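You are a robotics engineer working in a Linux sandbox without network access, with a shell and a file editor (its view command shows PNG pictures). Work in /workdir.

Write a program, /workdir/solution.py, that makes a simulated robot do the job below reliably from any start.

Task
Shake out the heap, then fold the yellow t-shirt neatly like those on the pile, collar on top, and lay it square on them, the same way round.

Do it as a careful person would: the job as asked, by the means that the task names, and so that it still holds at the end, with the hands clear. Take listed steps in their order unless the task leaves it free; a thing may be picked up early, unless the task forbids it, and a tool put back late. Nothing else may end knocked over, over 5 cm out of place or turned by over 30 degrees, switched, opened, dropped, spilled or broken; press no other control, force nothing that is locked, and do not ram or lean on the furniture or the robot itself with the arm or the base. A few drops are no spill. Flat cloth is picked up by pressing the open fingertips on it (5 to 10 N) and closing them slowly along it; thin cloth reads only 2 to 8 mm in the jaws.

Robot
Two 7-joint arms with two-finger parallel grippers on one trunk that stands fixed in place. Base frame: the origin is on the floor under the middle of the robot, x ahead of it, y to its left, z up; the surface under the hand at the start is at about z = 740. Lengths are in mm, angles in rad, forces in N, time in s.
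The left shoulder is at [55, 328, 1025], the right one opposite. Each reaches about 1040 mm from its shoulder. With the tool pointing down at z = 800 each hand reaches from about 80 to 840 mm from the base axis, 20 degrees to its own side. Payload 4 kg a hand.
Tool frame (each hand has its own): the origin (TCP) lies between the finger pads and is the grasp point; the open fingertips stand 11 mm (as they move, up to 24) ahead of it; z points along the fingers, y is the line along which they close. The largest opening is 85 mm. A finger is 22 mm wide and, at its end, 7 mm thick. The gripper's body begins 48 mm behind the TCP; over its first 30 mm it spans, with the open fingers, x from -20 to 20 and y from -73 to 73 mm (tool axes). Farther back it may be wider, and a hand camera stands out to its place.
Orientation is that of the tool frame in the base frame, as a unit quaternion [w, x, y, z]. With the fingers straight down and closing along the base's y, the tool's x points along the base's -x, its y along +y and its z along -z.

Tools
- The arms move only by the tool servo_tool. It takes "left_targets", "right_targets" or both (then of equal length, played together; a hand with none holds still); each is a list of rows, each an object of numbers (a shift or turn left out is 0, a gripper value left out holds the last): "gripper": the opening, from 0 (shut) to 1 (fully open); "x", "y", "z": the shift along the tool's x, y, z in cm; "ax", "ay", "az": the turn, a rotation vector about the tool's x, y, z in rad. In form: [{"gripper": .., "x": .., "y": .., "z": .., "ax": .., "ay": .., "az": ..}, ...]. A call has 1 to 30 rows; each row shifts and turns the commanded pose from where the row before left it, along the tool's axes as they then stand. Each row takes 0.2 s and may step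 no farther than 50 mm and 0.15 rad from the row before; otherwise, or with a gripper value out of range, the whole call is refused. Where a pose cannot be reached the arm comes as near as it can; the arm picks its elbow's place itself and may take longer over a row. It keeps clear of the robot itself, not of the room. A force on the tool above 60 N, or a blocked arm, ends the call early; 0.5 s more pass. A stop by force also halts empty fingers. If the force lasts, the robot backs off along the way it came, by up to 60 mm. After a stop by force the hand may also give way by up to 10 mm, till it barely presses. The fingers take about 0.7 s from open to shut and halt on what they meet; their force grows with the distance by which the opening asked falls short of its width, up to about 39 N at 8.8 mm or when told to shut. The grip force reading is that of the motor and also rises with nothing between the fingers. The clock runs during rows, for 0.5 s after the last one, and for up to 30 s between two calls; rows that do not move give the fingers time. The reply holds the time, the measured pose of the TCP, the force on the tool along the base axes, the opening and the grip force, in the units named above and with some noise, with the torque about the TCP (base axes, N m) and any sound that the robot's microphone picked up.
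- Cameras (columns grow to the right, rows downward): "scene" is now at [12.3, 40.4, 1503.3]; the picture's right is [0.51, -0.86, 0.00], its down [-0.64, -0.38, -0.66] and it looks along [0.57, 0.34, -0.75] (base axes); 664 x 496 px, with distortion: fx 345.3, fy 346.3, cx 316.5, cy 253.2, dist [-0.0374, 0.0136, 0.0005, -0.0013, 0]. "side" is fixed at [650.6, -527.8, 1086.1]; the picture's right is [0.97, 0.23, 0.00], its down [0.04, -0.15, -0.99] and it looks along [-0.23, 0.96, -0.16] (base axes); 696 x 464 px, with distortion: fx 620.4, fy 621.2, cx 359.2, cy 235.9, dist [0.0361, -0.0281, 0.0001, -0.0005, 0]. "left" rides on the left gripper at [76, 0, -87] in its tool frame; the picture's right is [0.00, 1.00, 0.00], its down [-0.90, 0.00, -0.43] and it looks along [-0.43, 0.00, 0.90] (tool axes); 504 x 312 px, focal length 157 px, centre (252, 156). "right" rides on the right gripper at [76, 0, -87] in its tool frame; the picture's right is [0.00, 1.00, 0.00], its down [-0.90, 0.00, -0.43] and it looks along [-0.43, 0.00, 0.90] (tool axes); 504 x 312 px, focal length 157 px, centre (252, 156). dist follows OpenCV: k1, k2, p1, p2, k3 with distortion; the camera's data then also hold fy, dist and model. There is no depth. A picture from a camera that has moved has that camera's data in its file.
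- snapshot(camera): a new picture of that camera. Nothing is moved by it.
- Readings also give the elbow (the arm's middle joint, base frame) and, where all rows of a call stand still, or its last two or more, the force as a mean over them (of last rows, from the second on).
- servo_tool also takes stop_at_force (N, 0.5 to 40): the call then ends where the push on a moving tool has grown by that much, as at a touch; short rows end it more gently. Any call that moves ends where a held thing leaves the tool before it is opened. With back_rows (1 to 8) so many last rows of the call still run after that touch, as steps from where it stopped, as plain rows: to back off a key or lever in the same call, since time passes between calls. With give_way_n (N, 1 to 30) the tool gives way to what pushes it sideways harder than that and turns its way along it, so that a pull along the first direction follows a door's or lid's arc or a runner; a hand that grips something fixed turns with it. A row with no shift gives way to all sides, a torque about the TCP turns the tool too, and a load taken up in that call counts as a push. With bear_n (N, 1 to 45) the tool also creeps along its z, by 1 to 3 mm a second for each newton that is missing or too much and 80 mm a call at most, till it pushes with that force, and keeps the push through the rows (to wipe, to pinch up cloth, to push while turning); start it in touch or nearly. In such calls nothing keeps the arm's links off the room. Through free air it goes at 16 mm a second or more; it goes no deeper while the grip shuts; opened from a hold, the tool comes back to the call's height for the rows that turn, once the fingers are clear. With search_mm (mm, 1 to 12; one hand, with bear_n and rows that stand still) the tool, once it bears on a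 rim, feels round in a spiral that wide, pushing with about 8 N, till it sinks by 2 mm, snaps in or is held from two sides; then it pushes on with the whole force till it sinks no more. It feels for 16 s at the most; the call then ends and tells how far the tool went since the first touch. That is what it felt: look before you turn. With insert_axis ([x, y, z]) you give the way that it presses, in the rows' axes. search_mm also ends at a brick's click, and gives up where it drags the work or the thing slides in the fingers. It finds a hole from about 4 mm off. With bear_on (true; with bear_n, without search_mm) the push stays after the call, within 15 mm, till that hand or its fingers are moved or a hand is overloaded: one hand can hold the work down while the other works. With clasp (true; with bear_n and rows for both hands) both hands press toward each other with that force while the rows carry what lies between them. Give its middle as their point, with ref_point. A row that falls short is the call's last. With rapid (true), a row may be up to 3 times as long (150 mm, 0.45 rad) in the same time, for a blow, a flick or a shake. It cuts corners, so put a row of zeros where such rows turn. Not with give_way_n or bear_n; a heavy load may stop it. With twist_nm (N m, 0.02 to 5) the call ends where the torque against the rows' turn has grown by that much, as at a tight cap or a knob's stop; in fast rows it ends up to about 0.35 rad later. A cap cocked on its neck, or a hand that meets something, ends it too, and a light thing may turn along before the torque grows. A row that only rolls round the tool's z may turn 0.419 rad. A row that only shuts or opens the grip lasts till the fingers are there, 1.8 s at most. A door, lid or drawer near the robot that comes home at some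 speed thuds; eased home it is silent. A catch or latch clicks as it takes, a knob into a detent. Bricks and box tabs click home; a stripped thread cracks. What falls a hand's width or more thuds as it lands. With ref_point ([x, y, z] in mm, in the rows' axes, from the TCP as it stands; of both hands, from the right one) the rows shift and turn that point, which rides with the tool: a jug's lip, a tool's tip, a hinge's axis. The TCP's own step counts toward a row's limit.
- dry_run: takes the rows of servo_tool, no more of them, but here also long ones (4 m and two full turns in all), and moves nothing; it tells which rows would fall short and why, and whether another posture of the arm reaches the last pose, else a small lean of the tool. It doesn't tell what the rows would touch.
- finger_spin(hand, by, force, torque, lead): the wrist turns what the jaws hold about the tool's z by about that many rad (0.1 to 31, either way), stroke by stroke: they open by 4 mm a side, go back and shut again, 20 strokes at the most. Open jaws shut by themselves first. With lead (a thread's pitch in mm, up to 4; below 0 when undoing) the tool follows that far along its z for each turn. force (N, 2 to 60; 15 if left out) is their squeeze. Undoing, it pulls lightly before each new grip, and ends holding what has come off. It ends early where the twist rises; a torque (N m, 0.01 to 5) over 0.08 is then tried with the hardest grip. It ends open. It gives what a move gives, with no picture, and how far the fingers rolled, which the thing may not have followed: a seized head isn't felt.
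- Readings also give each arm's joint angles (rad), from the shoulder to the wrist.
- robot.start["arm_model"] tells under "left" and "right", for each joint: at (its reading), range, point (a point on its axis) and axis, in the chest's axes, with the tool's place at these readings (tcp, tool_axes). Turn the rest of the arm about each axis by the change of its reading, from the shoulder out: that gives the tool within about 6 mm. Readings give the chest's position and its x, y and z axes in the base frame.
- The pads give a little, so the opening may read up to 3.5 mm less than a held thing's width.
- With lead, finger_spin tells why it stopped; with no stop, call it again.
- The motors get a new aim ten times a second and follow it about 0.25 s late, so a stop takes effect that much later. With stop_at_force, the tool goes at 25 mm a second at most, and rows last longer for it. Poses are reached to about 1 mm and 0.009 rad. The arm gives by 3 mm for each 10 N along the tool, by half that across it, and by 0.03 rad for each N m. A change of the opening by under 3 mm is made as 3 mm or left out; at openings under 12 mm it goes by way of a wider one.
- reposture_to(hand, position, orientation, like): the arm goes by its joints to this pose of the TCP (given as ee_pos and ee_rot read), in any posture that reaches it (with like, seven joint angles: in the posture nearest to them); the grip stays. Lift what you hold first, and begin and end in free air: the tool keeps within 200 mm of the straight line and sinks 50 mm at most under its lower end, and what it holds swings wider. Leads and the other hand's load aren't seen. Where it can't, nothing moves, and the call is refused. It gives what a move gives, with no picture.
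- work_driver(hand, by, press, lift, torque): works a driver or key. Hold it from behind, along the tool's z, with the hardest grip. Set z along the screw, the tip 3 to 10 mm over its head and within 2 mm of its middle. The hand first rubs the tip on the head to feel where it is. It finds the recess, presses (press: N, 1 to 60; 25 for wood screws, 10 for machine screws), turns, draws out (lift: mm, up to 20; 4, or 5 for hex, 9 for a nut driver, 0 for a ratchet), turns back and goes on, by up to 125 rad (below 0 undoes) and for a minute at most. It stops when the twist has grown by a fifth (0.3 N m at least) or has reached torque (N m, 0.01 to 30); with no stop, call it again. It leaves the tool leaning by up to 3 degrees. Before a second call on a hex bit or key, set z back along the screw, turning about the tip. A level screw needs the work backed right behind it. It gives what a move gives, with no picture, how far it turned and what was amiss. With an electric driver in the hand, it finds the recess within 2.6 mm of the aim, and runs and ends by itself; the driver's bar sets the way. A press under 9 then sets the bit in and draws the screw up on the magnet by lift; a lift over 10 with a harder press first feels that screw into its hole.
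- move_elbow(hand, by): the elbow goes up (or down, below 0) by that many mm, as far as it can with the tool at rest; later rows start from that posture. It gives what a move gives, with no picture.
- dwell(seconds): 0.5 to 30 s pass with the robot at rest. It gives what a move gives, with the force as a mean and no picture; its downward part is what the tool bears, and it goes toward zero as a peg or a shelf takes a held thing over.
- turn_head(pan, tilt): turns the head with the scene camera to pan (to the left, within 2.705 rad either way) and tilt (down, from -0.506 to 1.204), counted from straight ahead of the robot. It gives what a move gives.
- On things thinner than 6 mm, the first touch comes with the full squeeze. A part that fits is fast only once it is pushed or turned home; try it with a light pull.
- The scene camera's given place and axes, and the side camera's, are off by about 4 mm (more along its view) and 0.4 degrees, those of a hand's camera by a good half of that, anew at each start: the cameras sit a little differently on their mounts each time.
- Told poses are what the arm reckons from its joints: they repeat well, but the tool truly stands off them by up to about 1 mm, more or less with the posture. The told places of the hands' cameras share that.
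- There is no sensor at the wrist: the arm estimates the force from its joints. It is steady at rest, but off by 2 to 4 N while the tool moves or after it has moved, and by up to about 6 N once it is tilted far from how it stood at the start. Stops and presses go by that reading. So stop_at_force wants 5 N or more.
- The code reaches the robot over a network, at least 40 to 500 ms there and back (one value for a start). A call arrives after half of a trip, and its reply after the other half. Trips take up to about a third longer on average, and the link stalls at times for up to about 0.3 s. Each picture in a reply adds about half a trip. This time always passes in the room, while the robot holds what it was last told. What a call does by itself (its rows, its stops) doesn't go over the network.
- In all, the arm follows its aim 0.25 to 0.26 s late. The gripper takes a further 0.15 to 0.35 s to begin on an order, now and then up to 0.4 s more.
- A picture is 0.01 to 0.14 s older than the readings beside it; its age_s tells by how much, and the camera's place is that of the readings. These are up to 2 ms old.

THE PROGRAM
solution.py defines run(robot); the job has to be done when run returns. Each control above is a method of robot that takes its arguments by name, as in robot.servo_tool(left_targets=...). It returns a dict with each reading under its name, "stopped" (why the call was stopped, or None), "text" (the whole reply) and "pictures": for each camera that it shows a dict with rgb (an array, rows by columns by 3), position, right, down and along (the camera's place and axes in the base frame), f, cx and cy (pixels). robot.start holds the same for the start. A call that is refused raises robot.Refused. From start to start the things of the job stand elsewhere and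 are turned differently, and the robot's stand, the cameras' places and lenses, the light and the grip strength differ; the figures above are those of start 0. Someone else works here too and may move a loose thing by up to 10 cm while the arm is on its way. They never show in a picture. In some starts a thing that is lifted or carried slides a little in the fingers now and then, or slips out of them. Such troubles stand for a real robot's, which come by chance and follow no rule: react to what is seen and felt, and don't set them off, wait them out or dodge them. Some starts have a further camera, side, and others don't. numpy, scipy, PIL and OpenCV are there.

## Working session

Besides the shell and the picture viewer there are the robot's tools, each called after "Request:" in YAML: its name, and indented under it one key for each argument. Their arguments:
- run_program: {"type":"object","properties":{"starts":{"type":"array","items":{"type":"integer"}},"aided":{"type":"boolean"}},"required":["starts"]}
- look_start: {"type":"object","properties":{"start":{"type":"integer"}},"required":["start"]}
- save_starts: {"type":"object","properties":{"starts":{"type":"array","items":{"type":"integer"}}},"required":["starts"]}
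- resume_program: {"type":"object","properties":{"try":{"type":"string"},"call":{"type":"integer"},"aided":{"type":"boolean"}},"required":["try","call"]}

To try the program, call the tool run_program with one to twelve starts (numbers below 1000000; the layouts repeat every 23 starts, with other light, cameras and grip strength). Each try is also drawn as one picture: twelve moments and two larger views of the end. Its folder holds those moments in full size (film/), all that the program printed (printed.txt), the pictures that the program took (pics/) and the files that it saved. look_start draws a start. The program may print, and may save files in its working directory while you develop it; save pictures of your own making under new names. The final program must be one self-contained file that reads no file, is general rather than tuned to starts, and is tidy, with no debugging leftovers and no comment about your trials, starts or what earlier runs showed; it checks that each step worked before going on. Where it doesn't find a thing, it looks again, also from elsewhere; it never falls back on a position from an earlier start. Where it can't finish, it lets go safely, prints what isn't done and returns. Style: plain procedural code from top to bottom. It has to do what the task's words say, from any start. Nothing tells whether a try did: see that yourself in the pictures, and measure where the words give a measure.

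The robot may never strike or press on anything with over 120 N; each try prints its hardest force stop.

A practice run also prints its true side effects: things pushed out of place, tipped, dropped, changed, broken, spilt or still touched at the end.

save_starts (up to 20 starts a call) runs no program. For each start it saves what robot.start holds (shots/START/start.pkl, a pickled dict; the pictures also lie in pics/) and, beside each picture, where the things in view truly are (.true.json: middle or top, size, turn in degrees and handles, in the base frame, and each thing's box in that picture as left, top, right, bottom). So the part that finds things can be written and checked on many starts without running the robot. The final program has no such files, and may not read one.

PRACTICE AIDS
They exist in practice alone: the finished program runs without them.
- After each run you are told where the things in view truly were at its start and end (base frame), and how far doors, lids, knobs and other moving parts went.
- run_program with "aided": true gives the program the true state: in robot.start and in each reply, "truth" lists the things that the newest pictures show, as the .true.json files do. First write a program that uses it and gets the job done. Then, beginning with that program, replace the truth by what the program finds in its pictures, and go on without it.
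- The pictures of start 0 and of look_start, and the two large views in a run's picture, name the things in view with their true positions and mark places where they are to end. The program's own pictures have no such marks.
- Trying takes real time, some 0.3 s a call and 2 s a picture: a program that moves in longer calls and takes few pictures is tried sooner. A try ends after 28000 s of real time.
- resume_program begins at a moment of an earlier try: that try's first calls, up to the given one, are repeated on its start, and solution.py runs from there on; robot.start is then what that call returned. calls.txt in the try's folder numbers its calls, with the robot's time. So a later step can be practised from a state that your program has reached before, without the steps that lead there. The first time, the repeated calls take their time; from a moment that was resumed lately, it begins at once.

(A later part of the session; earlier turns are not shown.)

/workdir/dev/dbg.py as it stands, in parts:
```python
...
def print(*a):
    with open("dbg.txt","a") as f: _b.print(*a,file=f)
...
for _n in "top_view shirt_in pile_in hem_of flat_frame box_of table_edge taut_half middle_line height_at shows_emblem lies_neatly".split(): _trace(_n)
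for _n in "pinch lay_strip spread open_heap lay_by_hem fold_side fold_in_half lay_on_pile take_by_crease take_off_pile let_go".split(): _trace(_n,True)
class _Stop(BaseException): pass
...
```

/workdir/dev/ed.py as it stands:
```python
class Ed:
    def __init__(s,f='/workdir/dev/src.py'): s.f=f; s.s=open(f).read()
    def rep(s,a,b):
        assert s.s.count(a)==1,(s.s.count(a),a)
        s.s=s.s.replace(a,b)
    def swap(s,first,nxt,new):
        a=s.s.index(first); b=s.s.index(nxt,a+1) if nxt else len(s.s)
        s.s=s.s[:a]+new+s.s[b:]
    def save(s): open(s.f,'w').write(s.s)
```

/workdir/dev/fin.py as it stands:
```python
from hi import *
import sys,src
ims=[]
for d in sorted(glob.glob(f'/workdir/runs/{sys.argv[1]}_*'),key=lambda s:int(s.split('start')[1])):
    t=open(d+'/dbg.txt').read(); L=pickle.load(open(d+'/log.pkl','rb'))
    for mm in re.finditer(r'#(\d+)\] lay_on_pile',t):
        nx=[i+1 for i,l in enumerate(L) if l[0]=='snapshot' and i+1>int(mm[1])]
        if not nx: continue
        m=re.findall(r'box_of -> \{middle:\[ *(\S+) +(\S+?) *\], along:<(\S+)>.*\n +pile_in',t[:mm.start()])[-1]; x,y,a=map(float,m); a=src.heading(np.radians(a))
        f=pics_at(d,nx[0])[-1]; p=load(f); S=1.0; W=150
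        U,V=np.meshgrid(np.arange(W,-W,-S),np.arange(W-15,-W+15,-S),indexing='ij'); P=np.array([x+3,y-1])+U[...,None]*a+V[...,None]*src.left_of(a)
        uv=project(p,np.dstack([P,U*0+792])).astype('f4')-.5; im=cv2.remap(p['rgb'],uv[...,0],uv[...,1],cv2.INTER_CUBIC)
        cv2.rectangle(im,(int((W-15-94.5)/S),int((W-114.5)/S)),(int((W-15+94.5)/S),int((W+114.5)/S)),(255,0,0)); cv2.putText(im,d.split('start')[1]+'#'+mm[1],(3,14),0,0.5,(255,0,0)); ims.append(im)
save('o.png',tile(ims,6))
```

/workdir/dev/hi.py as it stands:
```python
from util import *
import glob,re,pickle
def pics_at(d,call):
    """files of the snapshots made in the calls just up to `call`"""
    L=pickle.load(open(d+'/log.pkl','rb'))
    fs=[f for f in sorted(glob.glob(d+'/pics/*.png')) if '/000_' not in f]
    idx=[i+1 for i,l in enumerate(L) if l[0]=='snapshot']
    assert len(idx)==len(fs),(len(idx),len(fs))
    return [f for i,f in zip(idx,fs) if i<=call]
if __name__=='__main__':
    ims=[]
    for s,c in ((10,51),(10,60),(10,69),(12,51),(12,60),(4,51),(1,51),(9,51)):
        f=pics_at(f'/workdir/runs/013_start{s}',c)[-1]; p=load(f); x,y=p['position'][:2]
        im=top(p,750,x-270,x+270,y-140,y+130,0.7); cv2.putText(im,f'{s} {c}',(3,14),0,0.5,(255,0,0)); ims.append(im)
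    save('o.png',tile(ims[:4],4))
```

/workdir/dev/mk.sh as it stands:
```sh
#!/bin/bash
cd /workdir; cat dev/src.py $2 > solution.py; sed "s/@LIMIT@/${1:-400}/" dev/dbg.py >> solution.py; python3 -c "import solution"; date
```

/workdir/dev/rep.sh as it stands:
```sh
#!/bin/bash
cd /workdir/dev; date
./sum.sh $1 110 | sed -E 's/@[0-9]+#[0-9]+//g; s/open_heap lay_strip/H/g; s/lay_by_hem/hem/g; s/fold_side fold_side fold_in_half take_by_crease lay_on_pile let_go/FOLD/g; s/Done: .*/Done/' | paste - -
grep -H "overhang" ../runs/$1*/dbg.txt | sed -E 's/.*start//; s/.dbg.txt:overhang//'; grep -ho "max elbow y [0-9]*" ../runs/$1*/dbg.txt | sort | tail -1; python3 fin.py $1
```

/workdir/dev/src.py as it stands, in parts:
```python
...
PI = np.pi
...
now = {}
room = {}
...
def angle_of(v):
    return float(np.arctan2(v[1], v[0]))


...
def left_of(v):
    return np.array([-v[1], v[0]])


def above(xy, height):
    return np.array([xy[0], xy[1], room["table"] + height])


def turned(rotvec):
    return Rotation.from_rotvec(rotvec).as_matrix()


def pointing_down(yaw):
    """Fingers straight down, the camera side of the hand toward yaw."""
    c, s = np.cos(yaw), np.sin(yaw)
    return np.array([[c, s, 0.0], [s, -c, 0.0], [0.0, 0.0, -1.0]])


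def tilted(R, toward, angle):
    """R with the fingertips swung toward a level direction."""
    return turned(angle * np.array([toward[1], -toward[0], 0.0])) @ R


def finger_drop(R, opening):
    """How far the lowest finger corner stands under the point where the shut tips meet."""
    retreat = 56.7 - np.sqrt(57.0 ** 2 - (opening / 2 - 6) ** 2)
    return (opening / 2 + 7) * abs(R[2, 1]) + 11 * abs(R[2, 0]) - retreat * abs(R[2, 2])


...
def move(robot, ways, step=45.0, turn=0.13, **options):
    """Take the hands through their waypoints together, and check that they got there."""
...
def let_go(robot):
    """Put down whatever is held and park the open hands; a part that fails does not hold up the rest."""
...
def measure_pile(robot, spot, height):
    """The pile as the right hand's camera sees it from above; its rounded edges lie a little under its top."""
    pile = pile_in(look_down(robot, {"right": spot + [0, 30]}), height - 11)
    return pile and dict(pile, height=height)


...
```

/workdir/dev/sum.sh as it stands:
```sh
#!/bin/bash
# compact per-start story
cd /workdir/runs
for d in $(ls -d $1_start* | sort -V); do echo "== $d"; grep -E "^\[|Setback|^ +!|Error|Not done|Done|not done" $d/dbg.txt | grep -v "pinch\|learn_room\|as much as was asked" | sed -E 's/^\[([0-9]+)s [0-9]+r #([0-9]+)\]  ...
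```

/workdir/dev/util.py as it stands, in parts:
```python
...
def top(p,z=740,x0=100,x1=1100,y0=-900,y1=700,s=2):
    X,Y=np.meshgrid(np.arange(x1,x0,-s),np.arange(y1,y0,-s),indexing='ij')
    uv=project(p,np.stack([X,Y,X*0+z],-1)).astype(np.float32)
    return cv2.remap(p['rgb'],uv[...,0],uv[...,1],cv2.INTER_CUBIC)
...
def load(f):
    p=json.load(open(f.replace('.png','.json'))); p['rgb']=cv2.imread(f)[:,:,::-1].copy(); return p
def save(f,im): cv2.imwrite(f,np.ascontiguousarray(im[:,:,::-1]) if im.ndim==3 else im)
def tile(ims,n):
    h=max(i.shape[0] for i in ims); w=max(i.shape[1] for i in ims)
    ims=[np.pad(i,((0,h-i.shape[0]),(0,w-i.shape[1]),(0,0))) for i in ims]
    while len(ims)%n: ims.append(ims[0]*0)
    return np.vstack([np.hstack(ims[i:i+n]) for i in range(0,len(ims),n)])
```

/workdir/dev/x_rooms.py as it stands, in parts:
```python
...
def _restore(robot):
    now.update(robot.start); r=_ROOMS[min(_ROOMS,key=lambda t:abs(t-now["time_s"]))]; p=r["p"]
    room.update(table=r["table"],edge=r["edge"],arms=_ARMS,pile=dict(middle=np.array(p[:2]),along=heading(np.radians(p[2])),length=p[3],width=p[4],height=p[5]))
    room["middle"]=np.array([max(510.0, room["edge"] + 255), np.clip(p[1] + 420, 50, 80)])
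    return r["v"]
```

View /workdir/dev/o.png

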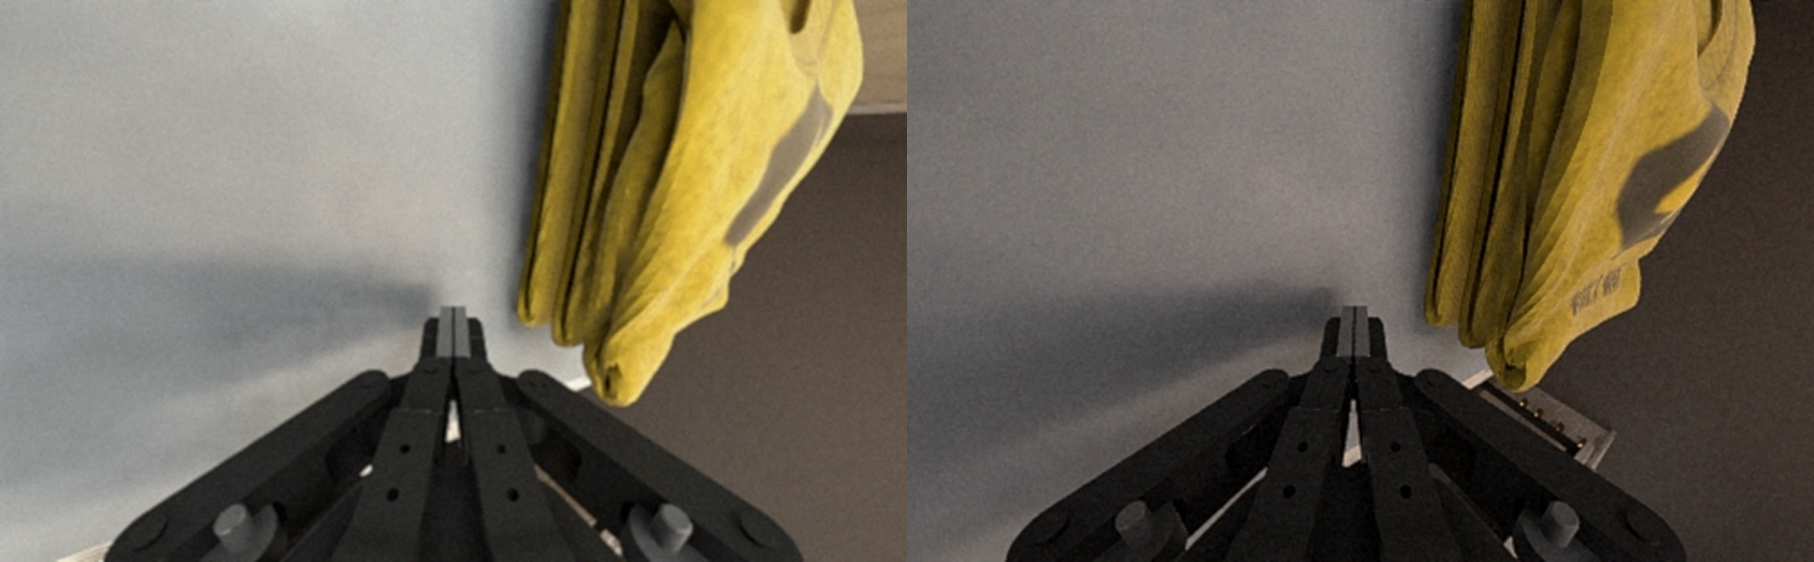

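```bash
cd /workdir/dev; cat > x_test.py <<'E'

def run(robot):
    v=_restore(robot); pile=room["pile"]; al=pile["along"]; out=left_of(al); h=pile["height"]
    R=pointing_down(angle_of(al))
    for a,b in ((40,0),(-10,0),(-60,0),(40,35),(40,-35)):
        p=pile["middle"]+a*al+b*out
        d=finger_drop(R,80)
        move(robot,{"right":[(above(p,h+70+d),R,80),(above(p,h+30+d),),(above(p,h+13+d),),(above(p,h+13+d),),(above(p,h+30+d),),(above(p,h+80+d),)]})
        r=robot.snapshot(camera="right")
        print([t["centre"] for t in r["truth"] if t["name"]=="yellow t-shirt"])
    R=tilted(pointing_down(angle_of(pile["along"])),-out,0.6)
    move(robot,{"right":[(above(pile["middle"]+190*out+60*-pile["along"],200),R,0),(above(pile["middle"]+150*out+60*-pile["along"],16),R,0)]})
    cv2.imwrite(f"v_0_right.png",robot.snapshot(camera="right")["pictures"]["right"]["rgb"][...,::-1])
E
./mk.sh 900 "dev/x_rooms.py dev/x_test.py"
```

```text
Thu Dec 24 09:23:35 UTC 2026
```

Request:
resume_program:
  try: "036_start73"
  call: 105
  aided: true

```text
start 73: the program ran to its end; ended at 274 s after 12 calls; force stops 0; side effects: none; picture: runs/039_start73/film.png
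truly, at the start (base frame, mm): yellow t-shirt middle [671.0, 347.0, 772.0], its own corners (two of the hem, then the upper outer ends) [[670.0, 426.0, 741.0], [675.0, 353.0, 741.0], [571.0, 301.0, 741.0], [750.0, 398.0, 741.0]], the middle of its top edge [645.0, 264.0, 745.0], 21% lying open
truly, at the end (base frame, mm): yellow t-shirt middle [439.0, -470.0, 796.0], its own corners (two of the hem, then the upper outer ends) [[475.0, -420.0, 791.0], [533.0, -492.0, 786.0], [499.0, -444.0, 788.0], [484.0, -448.0, 790.0]], the middle of its top edge [560.0, -423.0, 784.0], 29% lying open; folded yellow t-shirt middle [467.0, -454.0, 750.0], turned -74.0 degrees; folded yellow t-shirt middle [458.0, -464.0, 771.0], turned -71.0 degrees
```

Request:
resume_program:
  try: "036_start76"
  call: 130
  aided: true

```text
start 76: the program ran to its end; ended at 389 s after 12 calls; force stops 0; side effects: none; picture: runs/040_start76/film.png
truly, at the start (base frame, mm): yellow t-shirt middle [614.0, 305.0, 772.0], its own corners (two of the hem, then the upper outer ends) [[642.0, 379.0, 741.0], [620.0, 310.0, 741.0], [504.0, 299.0, 741.0], [707.0, 325.0, 741.0]], the middle of its top edge [560.0, 237.0, 745.0], 20% lying open
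truly, at the end (base frame, mm): yellow t-shirt middle [435.0, -446.0, 794.0], its own corners (two of the hem, then the upper outer ends) [[536.0, -409.0, 783.0], [521.0, -467.0, 790.0], [480.0, -435.0, 805.0], [473.0, -456.0, 800.0]], the middle of its top edge [554.0, -435.0, 783.0], 26% lying open; folded yellow t-shirt middle [466.0, -438.0, 750.0], turned -88.0 degrees; folded yellow t-shirt middle [453.0, -445.0, 771.0], turned -86.0 degrees
```

```bash
cd /workdir/dev; cat ../runs/039*/dbg.txt ../runs/040*/dbg.txt | sed -E 's/.*neck/neck/' | cut -c1-150; python3 - <<'E'
from util import *
import glob
save('o.png',tile([cv2.resize(cv2.imread(f)[:,200:,::-1],None,fx=1.5,fy=1.5,interpolation=cv2.INTER_CUBIC) for r in ('039','040') for f in sorted(glob.glob(f'/workdir/runs/{r}*/v_0_right.png'))],2))
E
```

```text
neck': [558, -422, 783], 'top_z': 822, 'lies_open': 0.28}
[[438.0, -470.0, 798.0]]
neck': [558, -422, 783], 'top_z': 821, 'lies_open': 0.28}
[[438.0, -470.0, 797.0]]
neck': [558, -422, 783], 'top_z': 821, 'lies_open': 0.29}
[[438.0, -470.0, 796.0]]
neck': [559, -421, 783], 'top_z': 821, 'lies_open': 0.29}
[[438.0, -470.0, 796.0]]
neck': [560, -423, 784], 'top_z': 819, 'lies_open': 0.29}
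[[439.0, -470.0, 796.0]]
room {table:740.10, edge:226.00, pile:{middle:[ 453.5 -465.5], along:<18.9>, length:213.24, width:179.13, height:40.10}, middle:[510.  50.]} max elbow
neck': [554, -436, 783], 'top_z': 822, 'lies_open': 0.26}
[[435.0, -447.0, 795.0]]
neck': [553, -436, 783], 'top_z': 820, 'lies_open': 0.26}
[[435.0, -447.0, 794.0]]
[[434.0, -447.0, 794.0]]
neck': [554, -435, 783], 'top_z': 820, 'lies_open': 0.26}
[[435.0, -446.0, 794.0]]
neck': [554, -435, 783], 'top_z': 820, 'lies_open': 0.26}
[[435.0, -446.0, 794.0]]
room {table:739.90, edge:242.00, pile:{middle:[ 447.3 -444.1], along:<3.7>, length:213.85, width:179.67, height:40.20}, middle:[510.  50.]} max elbow 
```

View /workdir/dev/o.png

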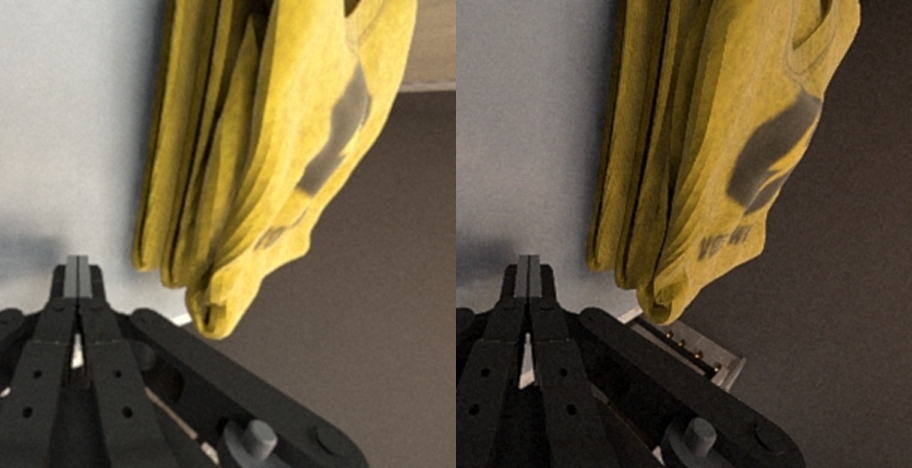

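```bash
cd /workdir/dev; cat > x_test.py <<'E'

def run(robot):
    v=_restore(robot); pile=room["pile"]; al=pile["along"]; out=left_of(al); h=pile["height"]
    R=pointing_down(angle_of(al))
    measure_pile(robot,pile["middle"],h+25)
    for a in (70,35,0,-35,-75):
        d=finger_drop(R,80)
        move(robot,{"right":[(above(pile["middle"]+a*al+b*out,h+d+g),R,80) for b in (-28,28) for g in (55,25,10,10,25,55)]})
        r=robot.snapshot(camera="right")
        print([t["centre"] for t in r["truth"] if t["name"]=="yellow t-shirt"],[l for l in now["text"].split("\n") if "hardest" in l])
    measure_pile(robot,pile["middle"],h+22)
    R=tilted(pointing_down(angle_of(pile["along"])),-out,0.6)
    move(robot,{"right":[(above(pile["middle"]+190*out+60*-pile["along"],200),R,0),(above(pile["middle"]+150*out+20*-pile["along"],16),R,0)]})
    cv2.imwrite(f"v_0_right.png",robot.snapshot(camera="right")["pictures"]["right"]["rgb"][...,::-1])
E
./mk.sh 900 "dev/x_rooms.py dev/x_test.py"
cat > pv.py <<'E'
from hi import *
import sys
ims=[]
for r in sys.argv[1:]:
    d=glob.glob(f'/workdir/runs/{r}_*')[0]; fs=pics_at(d,999)
    for f in (fs[0],fs[-2]):
        p=load(f); x,y=p['position'][:2]; ims.append(top(p,792,x-156,x+156,y-186,y+126,1.0))
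    ims.append(cv2.imread(d+'/v_0_right.png')[:,192:,::-1])
save('o.png',tile(ims,6))
E
```

```text
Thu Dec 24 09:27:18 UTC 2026
```

Request:
resume_program:
  try: "036_start73"
  call: 105
  aided: true

```text
start 73: the program ran to its end; ended at 288 s after 16 calls; force stops 0; side effects: none; picture: runs/041_start73/film.png
truly, at the start (base frame, mm): yellow t-shirt middle [671.0, 347.0, 772.0], its own corners (two of the hem, then the upper outer ends) [[670.0, 426.0, 741.0], [675.0, 353.0, 741.0], [571.0, 301.0, 741.0], [750.0, 398.0, 741.0]], the middle of its top edge [645.0, 264.0, 745.0], 21% lying open
truly, at the end (base frame, mm): yellow t-shirt middle [438.0, -470.0, 795.0], its own corners (two of the hem, then the upper outer ends) [[476.0, -419.0, 792.0], [532.0, -489.0, 786.0], [499.0, -443.0, 792.0], [486.0, -451.0, 792.0]], the middle of its top edge [559.0, -420.0, 783.0], 29% lying open; folded yellow t-shirt middle [467.0, -454.0, 750.0], turned -74.0 degrees; folded yellow t-shirt middle [458.0, -464.0, 771.0], turned -71.0 degrees
```

Request:
resume_program:
  try: "036_start76"
  call: 130
  aided: true

```text
start 76: the program ran to its end; ended at 404 s after 16 calls; force stops 0; side effects: none; picture: runs/042_start76/film.png
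truly, at the start (base frame, mm): yellow t-shirt middle [614.0, 305.0, 772.0], its own corners (two of the hem, then the upper outer ends) [[642.0, 379.0, 741.0], [620.0, 310.0, 741.0], [504.0, 299.0, 741.0], [707.0, 325.0, 741.0]], the middle of its top edge [560.0, 237.0, 745.0], 20% lying open
truly, at the end (base frame, mm): yellow t-shirt middle [435.0, -446.0, 793.0], its own corners (two of the hem, then the upper outer ends) [[536.0, -409.0, 784.0], [521.0, -468.0, 789.0], [478.0, -432.0, 807.0], [475.0, -456.0, 799.0]], the middle of its top edge [554.0, -435.0, 783.0], 27% lying open; folded yellow t-shirt middle [466.0, -438.0, 750.0], turned -88.0 degrees; folded yellow t-shirt middle [453.0, -445.0, 771.0], turned -86.0 degrees
```

```bash
cd /workdir/dev; cat ../runs/04[12]*/dbg.txt | grep -v "pile_in\|^room" | sed -E 's/.*neck/neck/' | cut -c1-150; python3 pv.py 041 042
```

```text
neck': [555, -422, 783], 'top_z': 825, 'lies_open': 0.28}
     box_of -> {middle:[ 449.6 -469.8], along:<24.3>, length:226.38, width:187.80, fill:0.92}
neck': [557, -422, 783], 'top_z': 824, 'lies_open': 0.28}
[[439.0, -469.0, 798.0]] []
neck': [560, -420, 783], 'top_z': 821, 'lies_open': 0.28}
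[[440.0, -469.0, 797.0]] []
neck': [560, -421, 783], 'top_z': 816, 'lies_open': 0.29}
[[439.0, -469.0, 796.0]] []
neck': [559, -420, 783], 'top_z': 815, 'lies_open': 0.29}
[[439.0, -470.0, 795.0]] []
neck': [559, -420, 783], 'top_z': 815, 'lies_open': 0.29}
[[438.0, -470.0, 795.0]] []
     box_of -> {middle:[ 450.7 -468.7], along:<24.2>, length:233.50, width:186.58, fill:0.93}
neck': [551, -436, 783], 'top_z': 825, 'lies_open': 0.26}
     box_of -> {middle:[ 441.5 -443.6], along:<4.3>, length:218.08, width:180.66, fill:0.93}
neck': [553, -436, 783], 'top_z': 824, 'lies_open': 0.26}
[[435.0, -446.0, 795.0]] []
neck': [556, -434, 783], 'top_z': 821, 'lies_open': 0.27}
[[436.0, -446.0, 794.0]] []
neck': [556, -434, 783], 'top_z': 817, 'lies_open': 0.27}
[[436.0, -446.0, 794.0]] []
neck': [554, -435, 783], 'top_z': 817, 'lies_open': 0.27}
[[435.0, -446.0, 794.0]] []
neck': [554, -435, 783], 'top_z': 817, 'lies_open': 0.27}
[[435.0, -446.0, 793.0]] []
     box_of -> {middle:[ 440.8 -444.2], along:<5.9>, length:223.78, width:180.90, fill:0.94}
```

View /workdir/dev/o.png

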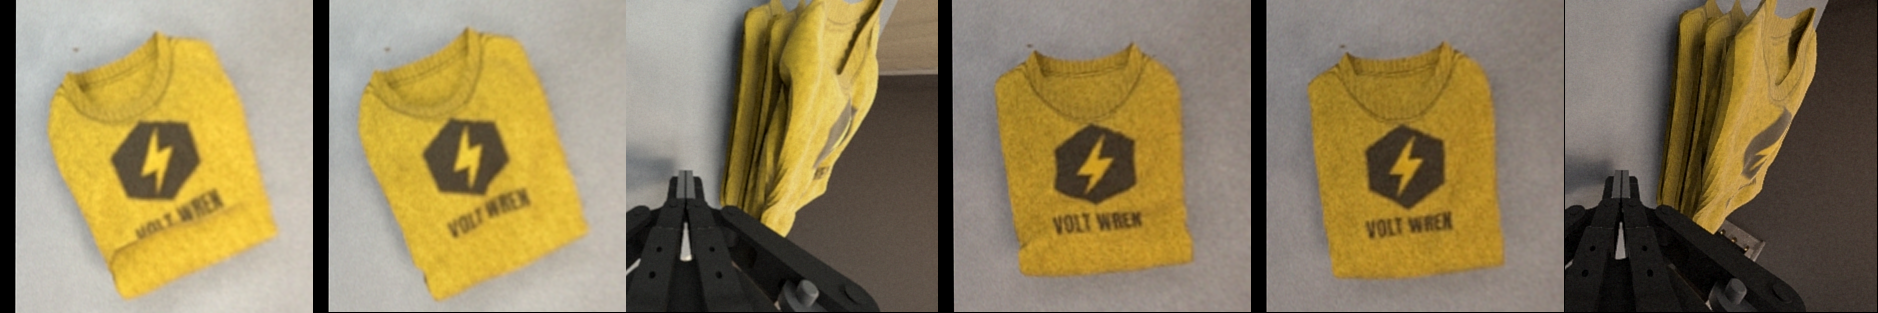

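```bash
cd /workdir/dev; grep -H "box_of" ../runs/036*/dbg.txt | sed -E 's/.*start//; s/.dbg.txt: *box_of ->//' | grep -E "along:<-(8|9|7|10)[0-9]\." | sed -E 's/.*length/length/' | tr '\n' ' '; python3 - <<'E'
from ed import Ed
e=Ed()
e.rep('''def lies_neatly(robot):''','''def pat_flat(robot):
    """Pat the shirt on the pile smooth with the open fingers, from the collar to the crease."""
    pile = room["pile"]
    R = pointing_down(angle_of(pile["along"]))
    spots = [pile["middle"] + along * pile["along"] + across * left_of(pile["along"])
             for along in (70, 35, 0, -35, -75) for across in (-28, 28)]
    touch = pile["height"] + finger_drop(R, 80)
    move(robot, {"right": [(above(spot, touch + gap), R, 80) for spot in spots for gap in (55, 25, 10, 10, 25, 55)]})


def lies_neatly(robot):''')
e.rep('''            let_go(robot)
            neat = lies_neatly(robot)''','''            let_go(robot)
            pat_flat(robot)
            neat = lies_neatly(robot)''')
e.rep('pile["height"] + 25)','pile["height"] + 22)')
e.rep('''end = pile["middle"] - (packet["length"] / 2 - 30) * pile["along"]''','''end = pile["middle"] - (packet["length"] / 2 - 31) * pile["along"]''')
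e.rep('''    if max(abs(box[size] - room["pile"][size]) for size in ("width", "length")) > 24 or box["fill"] < 0.85:''','''    if not all(-15 < box[size] - room["pile"][size] < 22 for size in ("width", "length")) or box["fill"] < 0.85:''')
e.rep('''-15 < shift @ along < 28''','''-12 < shift @ along < 30''')
e.rep('''        ways[hand] = [(above(start + (end - start) * (1 - np.cos(PI * t)) / 2, 8 + (rest - 8) * t + rise * np.sin(PI * t)),
                       R @ turned(np.interp(t, stretch, (0, 1)) * turn)) for t in np.linspace(0.1, 1, 10)]''','''        ways[hand] = []
        for t in np.linspace(0.1, 1, 10):
            point = above(start + (end - start) * (1 - np.cos(PI * t)) / 2, 8 + (rest - 8) * t + rise * np.sin(PI * t))
            ways[hand].append((point, R @ turned(np.interp(t, stretch, (0, 1)) * turn)))''')
e.rep('''    """Fold the hem up onto the back of the shoulders; the right hand keeps low and tilts early to pass under the left arm."""''','''    """Fold the hem up onto the back of the shoulders; the right hand tilts early to pass under the left arm."""''')
e.save()
E
awk 'length>120{print FNR": "length}' src.py; sed -i 's/take_off_pile let_go".split/take_off_pile let_go pat_flat".split/' dbg.py; sed -i 's/lay_on_pile let_go\/FOLD/lay_on_pile let_go pat_flat\/FOLD/' rep.sh; ./mk.sh 1500
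```

```text
length:214.51, width:182.67, fill:0.94} length:217.98, width:177.79, fill:0.95} length:213.13, width:183.31, fill:0.95} length:211.50, width:176.34, fill:0.95} length:206.72, width:173.02, fill:0.96} length:213.45, width:185.33, fill:0.94} length:211.86, width:174.04, fill:0.95} length:216.57, width:182.02, fill:0.92} length:217.40, width:188.95, fill:0.93} length:211.31, width:182.34, fill:0.93} length:210.00, width:184.00, fill:0.93} length:213.91, width:181.06, fill:0.94} length:210.14, width:180.99, fill:0.95} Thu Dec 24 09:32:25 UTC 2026
```

Request:
run_program:
  starts: [84,85,86,87,88,89,90,91,92,93,94,102]
  aided: true

```text
start 84: the program ran to its end; ended at 271 s after 108 calls; force stops 0; side effects: none; picture: runs/043_start84/film.png
truly, at the start (base frame, mm): yellow t-shirt middle [594.0, 282.0, 772.0], its own corners (two of the hem, then the upper outer ends) [[598.0, 361.0, 741.0], [598.0, 288.0, 741.0], [491.0, 243.0, 741.0], [676.0, 329.0, 741.0]], the middle of its top edge [563.0, 201.0, 745.0], 20% lying open
truly, at the end (base frame, mm): yellow t-shirt middle [439.0, -486.0, 793.0], its own corners (two of the hem, then the upper outer ends) [[537.0, -464.0, 791.0], [533.0, -517.0, 794.0], [452.0, -446.0, 799.0], [470.0, -537.0, 792.0]], the middle of its top edge [557.0, -476.0, 783.0], 28% lying open; folded yellow t-shirt middle [454.0, -485.0, 771.0], turned -87.0 degrees; folded yellow t-shirt middle [465.0, -480.0, 750.0], turned -90.0 degrees

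start 85: the program ran to its end; ended at 613 s after 261 calls; force stops 0; side effects: none; picture: runs/043_start85/film.png
truly, at the start (base frame, mm): yellow t-shirt middle [533.0, 343.0, 772.0], its own corners (two of the hem, then the upper outer ends) [[541.0, 422.0, 741.0], [537.0, 349.0, 741.0], [427.0, 309.0, 741.0], [617.0, 385.0, 741.0]], the middle of its top edge [497.0, 264.0, 745.0], 20% lying open
truly, at the end (base frame, mm): yellow t-shirt middle [421.0, -464.0, 793.0], its own corners (two of the hem, then the upper outer ends) [[507.0, -364.0, 781.0], [513.0, -506.0, 783.0], [447.0, -435.0, 797.0], [480.0, -445.0, 800.0]], the middle of its top edge [541.0, -432.0, 783.0], 32% lying open; folded yellow t-shirt middle [428.0, -464.0, 771.0], turned -77.0 degrees; folded yellow t-shirt middle [438.0, -451.0, 750.0], turned -79.0 degrees

start 86: the program ran to its end; ended at 366 s after 133 calls; force stops 0; side effects: none; picture: runs/043_start86/film.png
truly, at the start (base frame, mm): yellow t-shirt middle [570.0, 289.0, 772.0], its own corners (two of the hem, then the upper outer ends) [[599.0, 363.0, 741.0], [576.0, 294.0, 741.0], [460.0, 285.0, 741.0], [663.0, 308.0, 741.0]], the middle of its top edge [515.0, 223.0, 745.0], 20% lying open
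truly, at the end (base frame, mm): yellow t-shirt middle [377.0, -474.0, 794.0], its own corners (two of the hem, then the upper outer ends) [[496.0, -454.0, 786.0], [438.0, -534.0, 785.0], [444.0, -485.0, 798.0], [374.0, -527.0, 803.0]], the middle of its top edge [498.0, -495.0, 784.0], 28% lying open; folded yellow t-shirt middle [400.0, -480.0, 771.0], turned -107.0 degrees; folded yellow t-shirt middle [409.0, -478.0, 750.0], turned -110.0 degrees

start 87: the program ran to its end; ended at 303 s after 108 calls; force stops 0; side effects: none; picture: runs/043_start87/film.png
truly, at the start (base frame, mm): yellow t-shirt middle [625.0, 264.0, 772.0], its own corners (two of the hem, then the upper outer ends) [[604.0, 341.0, 741.0], [627.0, 272.0, 741.0], [538.0, 196.0, 741.0], [689.0, 334.0, 741.0]], the middle of its top edge [620.0, 178.0, 745.0], 21% lying open
truly, at the end (base frame, mm): yellow t-shirt middle [410.0, -502.0, 793.0], its own corners (two of the hem, then the upper outer ends) [[489.0, -428.0, 786.0], [499.0, -522.0, 788.0], [440.0, -477.0, 797.0], [456.0, -508.0, 800.0]], the middle of its top edge [529.0, -467.0, 783.0], 29% lying open; folded yellow t-shirt middle [415.0, -501.0, 771.0], turned -73.0 degrees; folded yellow t-shirt middle [424.0, -490.0, 750.0], turned -75.0 degrees

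start 88: the program ran to its end; ended at 308 s after 108 calls; force stops 0; side effects: none; picture: runs/043_start88/film.png
truly, at the start (base frame, mm): yellow t-shirt middle [548.0, 364.0, 772.0], its own corners (two of the hem, then the upper outer ends) [[542.0, 444.0, 741.0], [552.0, 371.0, 741.0], [451.0, 313.0, 741.0], [624.0, 421.0, 741.0]], the middle of its top edge [528.0, 280.0, 745.0], 20% lying open
truly, at the end (base frame, mm): yellow t-shirt middle [418.0, -509.0, 793.0], its own corners (two of the hem, then the upper outer ends) [[513.0, -488.0, 783.0], [478.0, -575.0, 783.0], [489.0, -499.0, 794.0], [456.0, -532.0, 794.0]], the middle of its top edge [536.0, -548.0, 783.0], 30% lying open; folded yellow t-shirt middle [425.0, -511.0, 771.0], turned -107.0 degrees; folded yellow t-shirt middle [435.0, -510.0, 750.0], turned -110.0 degrees

start 89: the program ran to its end; ended at 306 s after 108 calls; force stops 0; side effects: none; picture: runs/043_start89/film.png
truly, at the start (base frame, mm): yellow t-shirt middle [602.0, 265.0, 772.0], its own corners (two of the hem, then the upper outer ends) [[568.0, 337.0, 741.0], [603.0, 272.0, 741.0], [528.0, 182.0, 741.0], [653.0, 344.0, 741.0]], the middle of its top edge [612.0, 178.0, 745.0], 20% lying open
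truly, at the end (base frame, mm): yellow t-shirt middle [393.0, -493.0, 793.0], its own corners (two of the hem, then the upper outer ends) [[485.0, -474.0, 786.0], [482.0, -543.0, 786.0], [466.0, -495.0, 799.0], [417.0, -529.0, 793.0]], the middle of its top edge [512.0, -499.0, 783.0], 28% lying open; folded yellow t-shirt middle [404.0, -497.0, 771.0], turned -99.0 degrees; folded yellow t-shirt middle [414.0, -500.0, 750.0], turned -102.0 degrees

start 90: the program ran to its end; ended at 297 s after 124 calls; force stops 0; side effects: none; picture: runs/043_start90/film.png
truly, at the start (base frame, mm): yellow t-shirt middle [590.0, 288.0, 772.0], its own corners (two of the hem, then the upper outer ends) [[608.0, 365.0, 741.0], [595.0, 293.0, 741.0], [481.0, 268.0, 741.0], [679.0, 318.0, 741.0]], the middle of its top edge [544.0, 214.0, 745.0], 20% lying open
truly, at the end (base frame, mm): yellow t-shirt middle [424.0, -528.0, 794.0], its own corners (two of the hem, then the upper outer ends) [[510.0, -471.0, 785.0], [505.0, -554.0, 783.0], [443.0, -475.0, 802.0], [466.0, -552.0, 804.0]], the middle of its top edge [545.0, -512.0, 783.0], 27% lying open; folded yellow t-shirt middle [435.0, -524.0, 771.0], turned -75.0 degrees; folded yellow t-shirt middle [444.0, -512.0, 750.0], turned -77.0 degrees

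start 91: the program ran to its end; ended at 919 s after 387 calls; force stops 0; side effects: none; picture: runs/043_start91/film.png
truly, at the start (base frame, mm): yellow t-shirt middle [579.0, 327.0, 772.0], its own corners (two of the hem, then the upper outer ends) [[600.0, 404.0, 741.0], [584.0, 333.0, 741.0], [469.0, 313.0, 741.0], [669.0, 354.0, 741.0]], the middle of its top edge [530.0, 256.0, 745.0], 21% lying open
truly, at the end (base frame, mm): yellow t-shirt middle [488.0, -452.0, 794.0], its own corners (two of the hem, then the upper outer ends) [[553.0, -374.0, 786.0], [570.0, -437.0, 785.0], [553.0, -447.0, 792.0], [502.0, -443.0, 787.0]], the middle of its top edge [599.0, -397.0, 783.0], 28% lying open; folded yellow t-shirt middle [500.0, -451.0, 771.0], turned -66.0 degrees; folded yellow t-shirt middle [507.0, -444.0, 750.0], turned -68.0 degrees

start 92: the program ran to its end; ended at 263 s after 108 calls; force stops 0; side effects: none; picture: runs/043_start92/film.png
truly, at the start (base frame, mm): yellow t-shirt middle [628.0, 331.0, 772.0], its own corners (two of the hem, then the upper outer ends) [[628.0, 410.0, 741.0], [632.0, 337.0, 741.0], [527.0, 286.0, 741.0], [708.0, 382.0, 741.0]], the middle of its top edge [601.0, 248.0, 745.0], 20% lying open
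truly, at the end (base frame, mm): yellow t-shirt middle [498.0, -442.0, 793.0], its own corners (two of the hem, then the upper outer ends) [[579.0, -405.0, 783.0], [591.0, -490.0, 786.0], [548.0, -433.0, 799.0], [547.0, -445.0, 794.0]], the middle of its top edge [625.0, -448.0, 771.0], 28% lying open; folded yellow t-shirt middle [501.0, -443.0, 771.0], turned -91.0 degrees; folded yellow t-shirt middle [511.0, -441.0, 750.0], turned -94.0 degrees

start 93: the program ran to its end; ended at 280 s after 108 calls; force stops 0; side effects: none; picture: runs/043_start93/film.png
truly, at the start (base frame, mm): yellow t-shirt middle [614.0, 257.0, 772.0], its own corners (two of the hem, then the upper outer ends) [[620.0, 336.0, 741.0], [618.0, 263.0, 741.0], [509.0, 222.0, 741.0], [697.0, 301.0, 741.0]], the middle of its top edge [580.0, 177.0, 745.0], 21% lying open
truly, at the end (base frame, mm): yellow t-shirt middle [398.0, -502.0, 792.0], its own corners (two of the hem, then the upper outer ends) [[494.0, -486.0, 791.0], [475.0, -615.0, 786.0], [432.0, -474.0, 800.0], [423.0, -548.0, 789.0]], the middle of its top edge [512.0, -526.0, 783.0], 30% lying open; folded yellow t-shirt middle [401.0, -510.0, 771.0], turned -103.0 degrees; folded yellow t-shirt middle [411.0, -510.0, 750.0], turned -106.0 degrees

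start 94: the program ran to its end; ended at 1186 s after 473 calls; force stops 0; side effects: none; picture: runs/043_start94/film.png
truly, at the start (base frame, mm): yellow t-shirt middle [691.0, 346.0, 772.0], its own corners (two of the hem, then the upper outer ends) [[685.0, 425.0, 741.0], [695.0, 353.0, 741.0], [594.0, 294.0, 741.0], [767.0, 403.0, 741.0]], the middle of its top edge [671.0, 262.0, 745.0], 20% lying open
truly, at the end (base frame, mm): yellow t-shirt middle [593.0, -459.0, 793.0], its own corners (two of the hem, then the upper outer ends) [[703.0, -428.0, 787.0], [664.0, -527.0, 788.0], [633.0, -517.0, 805.0], [639.0, -451.0, 787.0]], the middle of its top edge [712.0, -467.0, 777.0], 28% lying open; folded yellow t-shirt middle [592.0, -463.0, 771.0], turned -96.0 degrees; folded yellow t-shirt middle [602.0, -465.0, 750.0], turned -98.0 degrees

start 102: the program ran to its end; ended at 1476 s after 536 calls; force stops 0; side effects: none; picture: runs/043_start102/film.png
truly, at the start (base frame, mm): yellow t-shirt middle [658.0, 287.0, 772.0], its own corners (two of the hem, then the upper outer ends) [[681.0, 363.0, 741.0], [663.0, 292.0, 741.0], [548.0, 275.0, 741.0], [749.0, 312.0, 741.0]], the middle of its top edge [607.0, 216.0, 745.0], 20% lying open
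truly, at the end (base frame, mm): yellow t-shirt middle [558.0, -522.0, 793.0], its own corners (two of the hem, then the upper outer ends) [[633.0, -453.0, 784.0], [669.0, -532.0, 785.0], [616.0, -576.0, 795.0], [571.0, -541.0, 789.0]], the middle of its top edge [672.0, -487.0, 782.0], 27% lying open; folded yellow t-shirt middle [564.0, -521.0, 771.0], turned -80.0 degrees; folded yellow t-shirt middle [575.0, -509.0, 750.0], turned -83.0 degrees
```

```bash
cd /workdir/dev; ./rep.sh 043; for d in ../runs/043*; do grep truth $d/dbg.txt | tail -1 | sed -E 's/.*top_z//'; done | tr '\n' ' '
```

```text
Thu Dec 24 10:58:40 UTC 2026
== 043_start84	H spread hem FOLD Done
== 043_start85	H lay_strip spread spread FOLD take_off_pile lay_strip let_go H spread hem hem fold_side Setback: the fingers did not get hold of the cloth let_go FOLD Done
== 043_start86	H lay_strip spread spread hem FOLD Done
== 043_start87	H spread hem FOLD Done
== 043_start88	H spread hem FOLD Done
== 043_start89	H spread hem FOLD Done
== 043_start90	H spread spread hem FOLD Done
== 043_start91	H lay_strip spread spread hem FOLD take_off_pile lay_strip let_go H spread spread hem FOLD take_off_pile lay_strip let_go H spread spread hem FOLD Done
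== 043_start92	H spread hem FOLD Done
== 043_start93	H spread hem FOLD Done
== 043_start94	H spread hem FOLD take_off_pile lay_strip let_go H spread spread H spread spread hem hem ! 236 move_elbow ['left hand OOR: row 1'] H lay_strip spread hem FOLD take_off_pile lay_strip let_go H lay_strip spread spread hem FOLD Done
== 043_start102	H spread hem FOLD take_off_pile lay_strip let_go H spread H spread spread H spread spread hem hem ! 260 move_elbow ['left hand OOR: row 1'] H spread spread hem Setback: the shirt does not come to lie open let_go FOLD take_off_pile lay_strip let_go H lay_strip spread H spread spread hem FOLD Done
102 [12.  9.  3. 10.] [4.1 6.7 2.2] [-8.8 10.3 -6.8] [19.6  3.5]
102 [ 3.  15.5  5.3 14.5] [3.4 2.1 0.6] [ 4.1  2.4 -0.2] [ 7.3 31.1]
102 [ 3.8 -2.9  2.4 10.2] [4.2 2.5 3.6] [ -5.8  -1.7 -10.1] [ 2.6 16.8]
84 [2.2 1.  8.8 1.5] [0.8 2.5 1.1] [-0.7  7.3  4.8] [3.5 1.8]
85 [17.8 10.2  7.4 16.9] [2.6 2.8 1.1] [-6.6  7.5 -1.1] [24.1 27.2]
85 [ 9.4 15.   2.1 16.6] [1.3 2.5 1.4] [-2.7  8.2  3.8] [ 5.5 19.8]
86 [ 1.7  4.6 12.9  1.3] [1.3 0.8 0.5] [-4.   3.  -1.7] [5.4 2.2]
87 [ 8.4 10.3  2.  16.2] [2.5 5.3 1.5] [-4.9 12.8  5.4] [11.5 16.3]
88 [ 2.3 12.   4.5 13.4] [1.  4.8 0.4] [-3.5 14.7  1.4] [ 1.2 19.5]
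89 [7.9 2.5 8.4 7. ] [2.6 4.  2.7] [-4.7  6.5 -7. ] [2.2 6.3]
90 [-0.7  3.4  3.4 11.9] [1.2 5.2 0.8] [4.1 7.9 3.5] [-7.6 15.2]
91 [17.3 14.1  6.4 21. ] [1.3 1.6 0.7] [-1.5  6.8 -3.8] [-6.6 24.7]
91 [-0.   3.5 -3.1 12.9] [1.2 4.4 1.4] [-2.5 11.4  4.1] [-3.3 36. ]
91 [ 3.2 -0.7  7.1  8.3] [3.  3.  1.4] [-6.9  7.5 -4. ] [ 1.5 14.5]
92 [ 3.4  6.4 -1.6 15.5] [1.4 5.7 1.6] [ 2.6  7.3 -5.3] [ 2.9 26.9]
93 [15.3 10.5  0.8  8.7] [3.7 8.4 1.5] [-8.4 10.8 -4.3] [ 7.8 14.2]
94 [15.6  4.2 -1.9 14.9] [5.4 2.7 2. ] [-9.1  7.5 -6. ] [20.4 25.7]
94 [ 9.  -8.4 -6.8 16.2] [4.3 0.9 0.8] [-7.9  1.4  1.9] [ 1.6 35.3]
94 [10.1 -1.7 -2.3 10.9] [1.3 3.  2.3] [-3.   8.   6.8] [10.3 26.6]
max elbow y 363
': 811, 'lies_open': 0.27} ': 812, 'lies_open': 0.28} ': 812, 'lies_open': 0.32} ': 815, 'lies_open': 0.28} ': 814, 'lies_open': 0.29} ': 810, 'lies_open': 0.3} ': 812, 'lies_open': 0.28} ': 816, 'lies_open': 0.27} ': 812, 'lies_open': 0.28} ': 811, 'lies_open': 0.28} ': 809, 'lies_open': 0.3} ': 816, 'lies_open': 0.28} 
```

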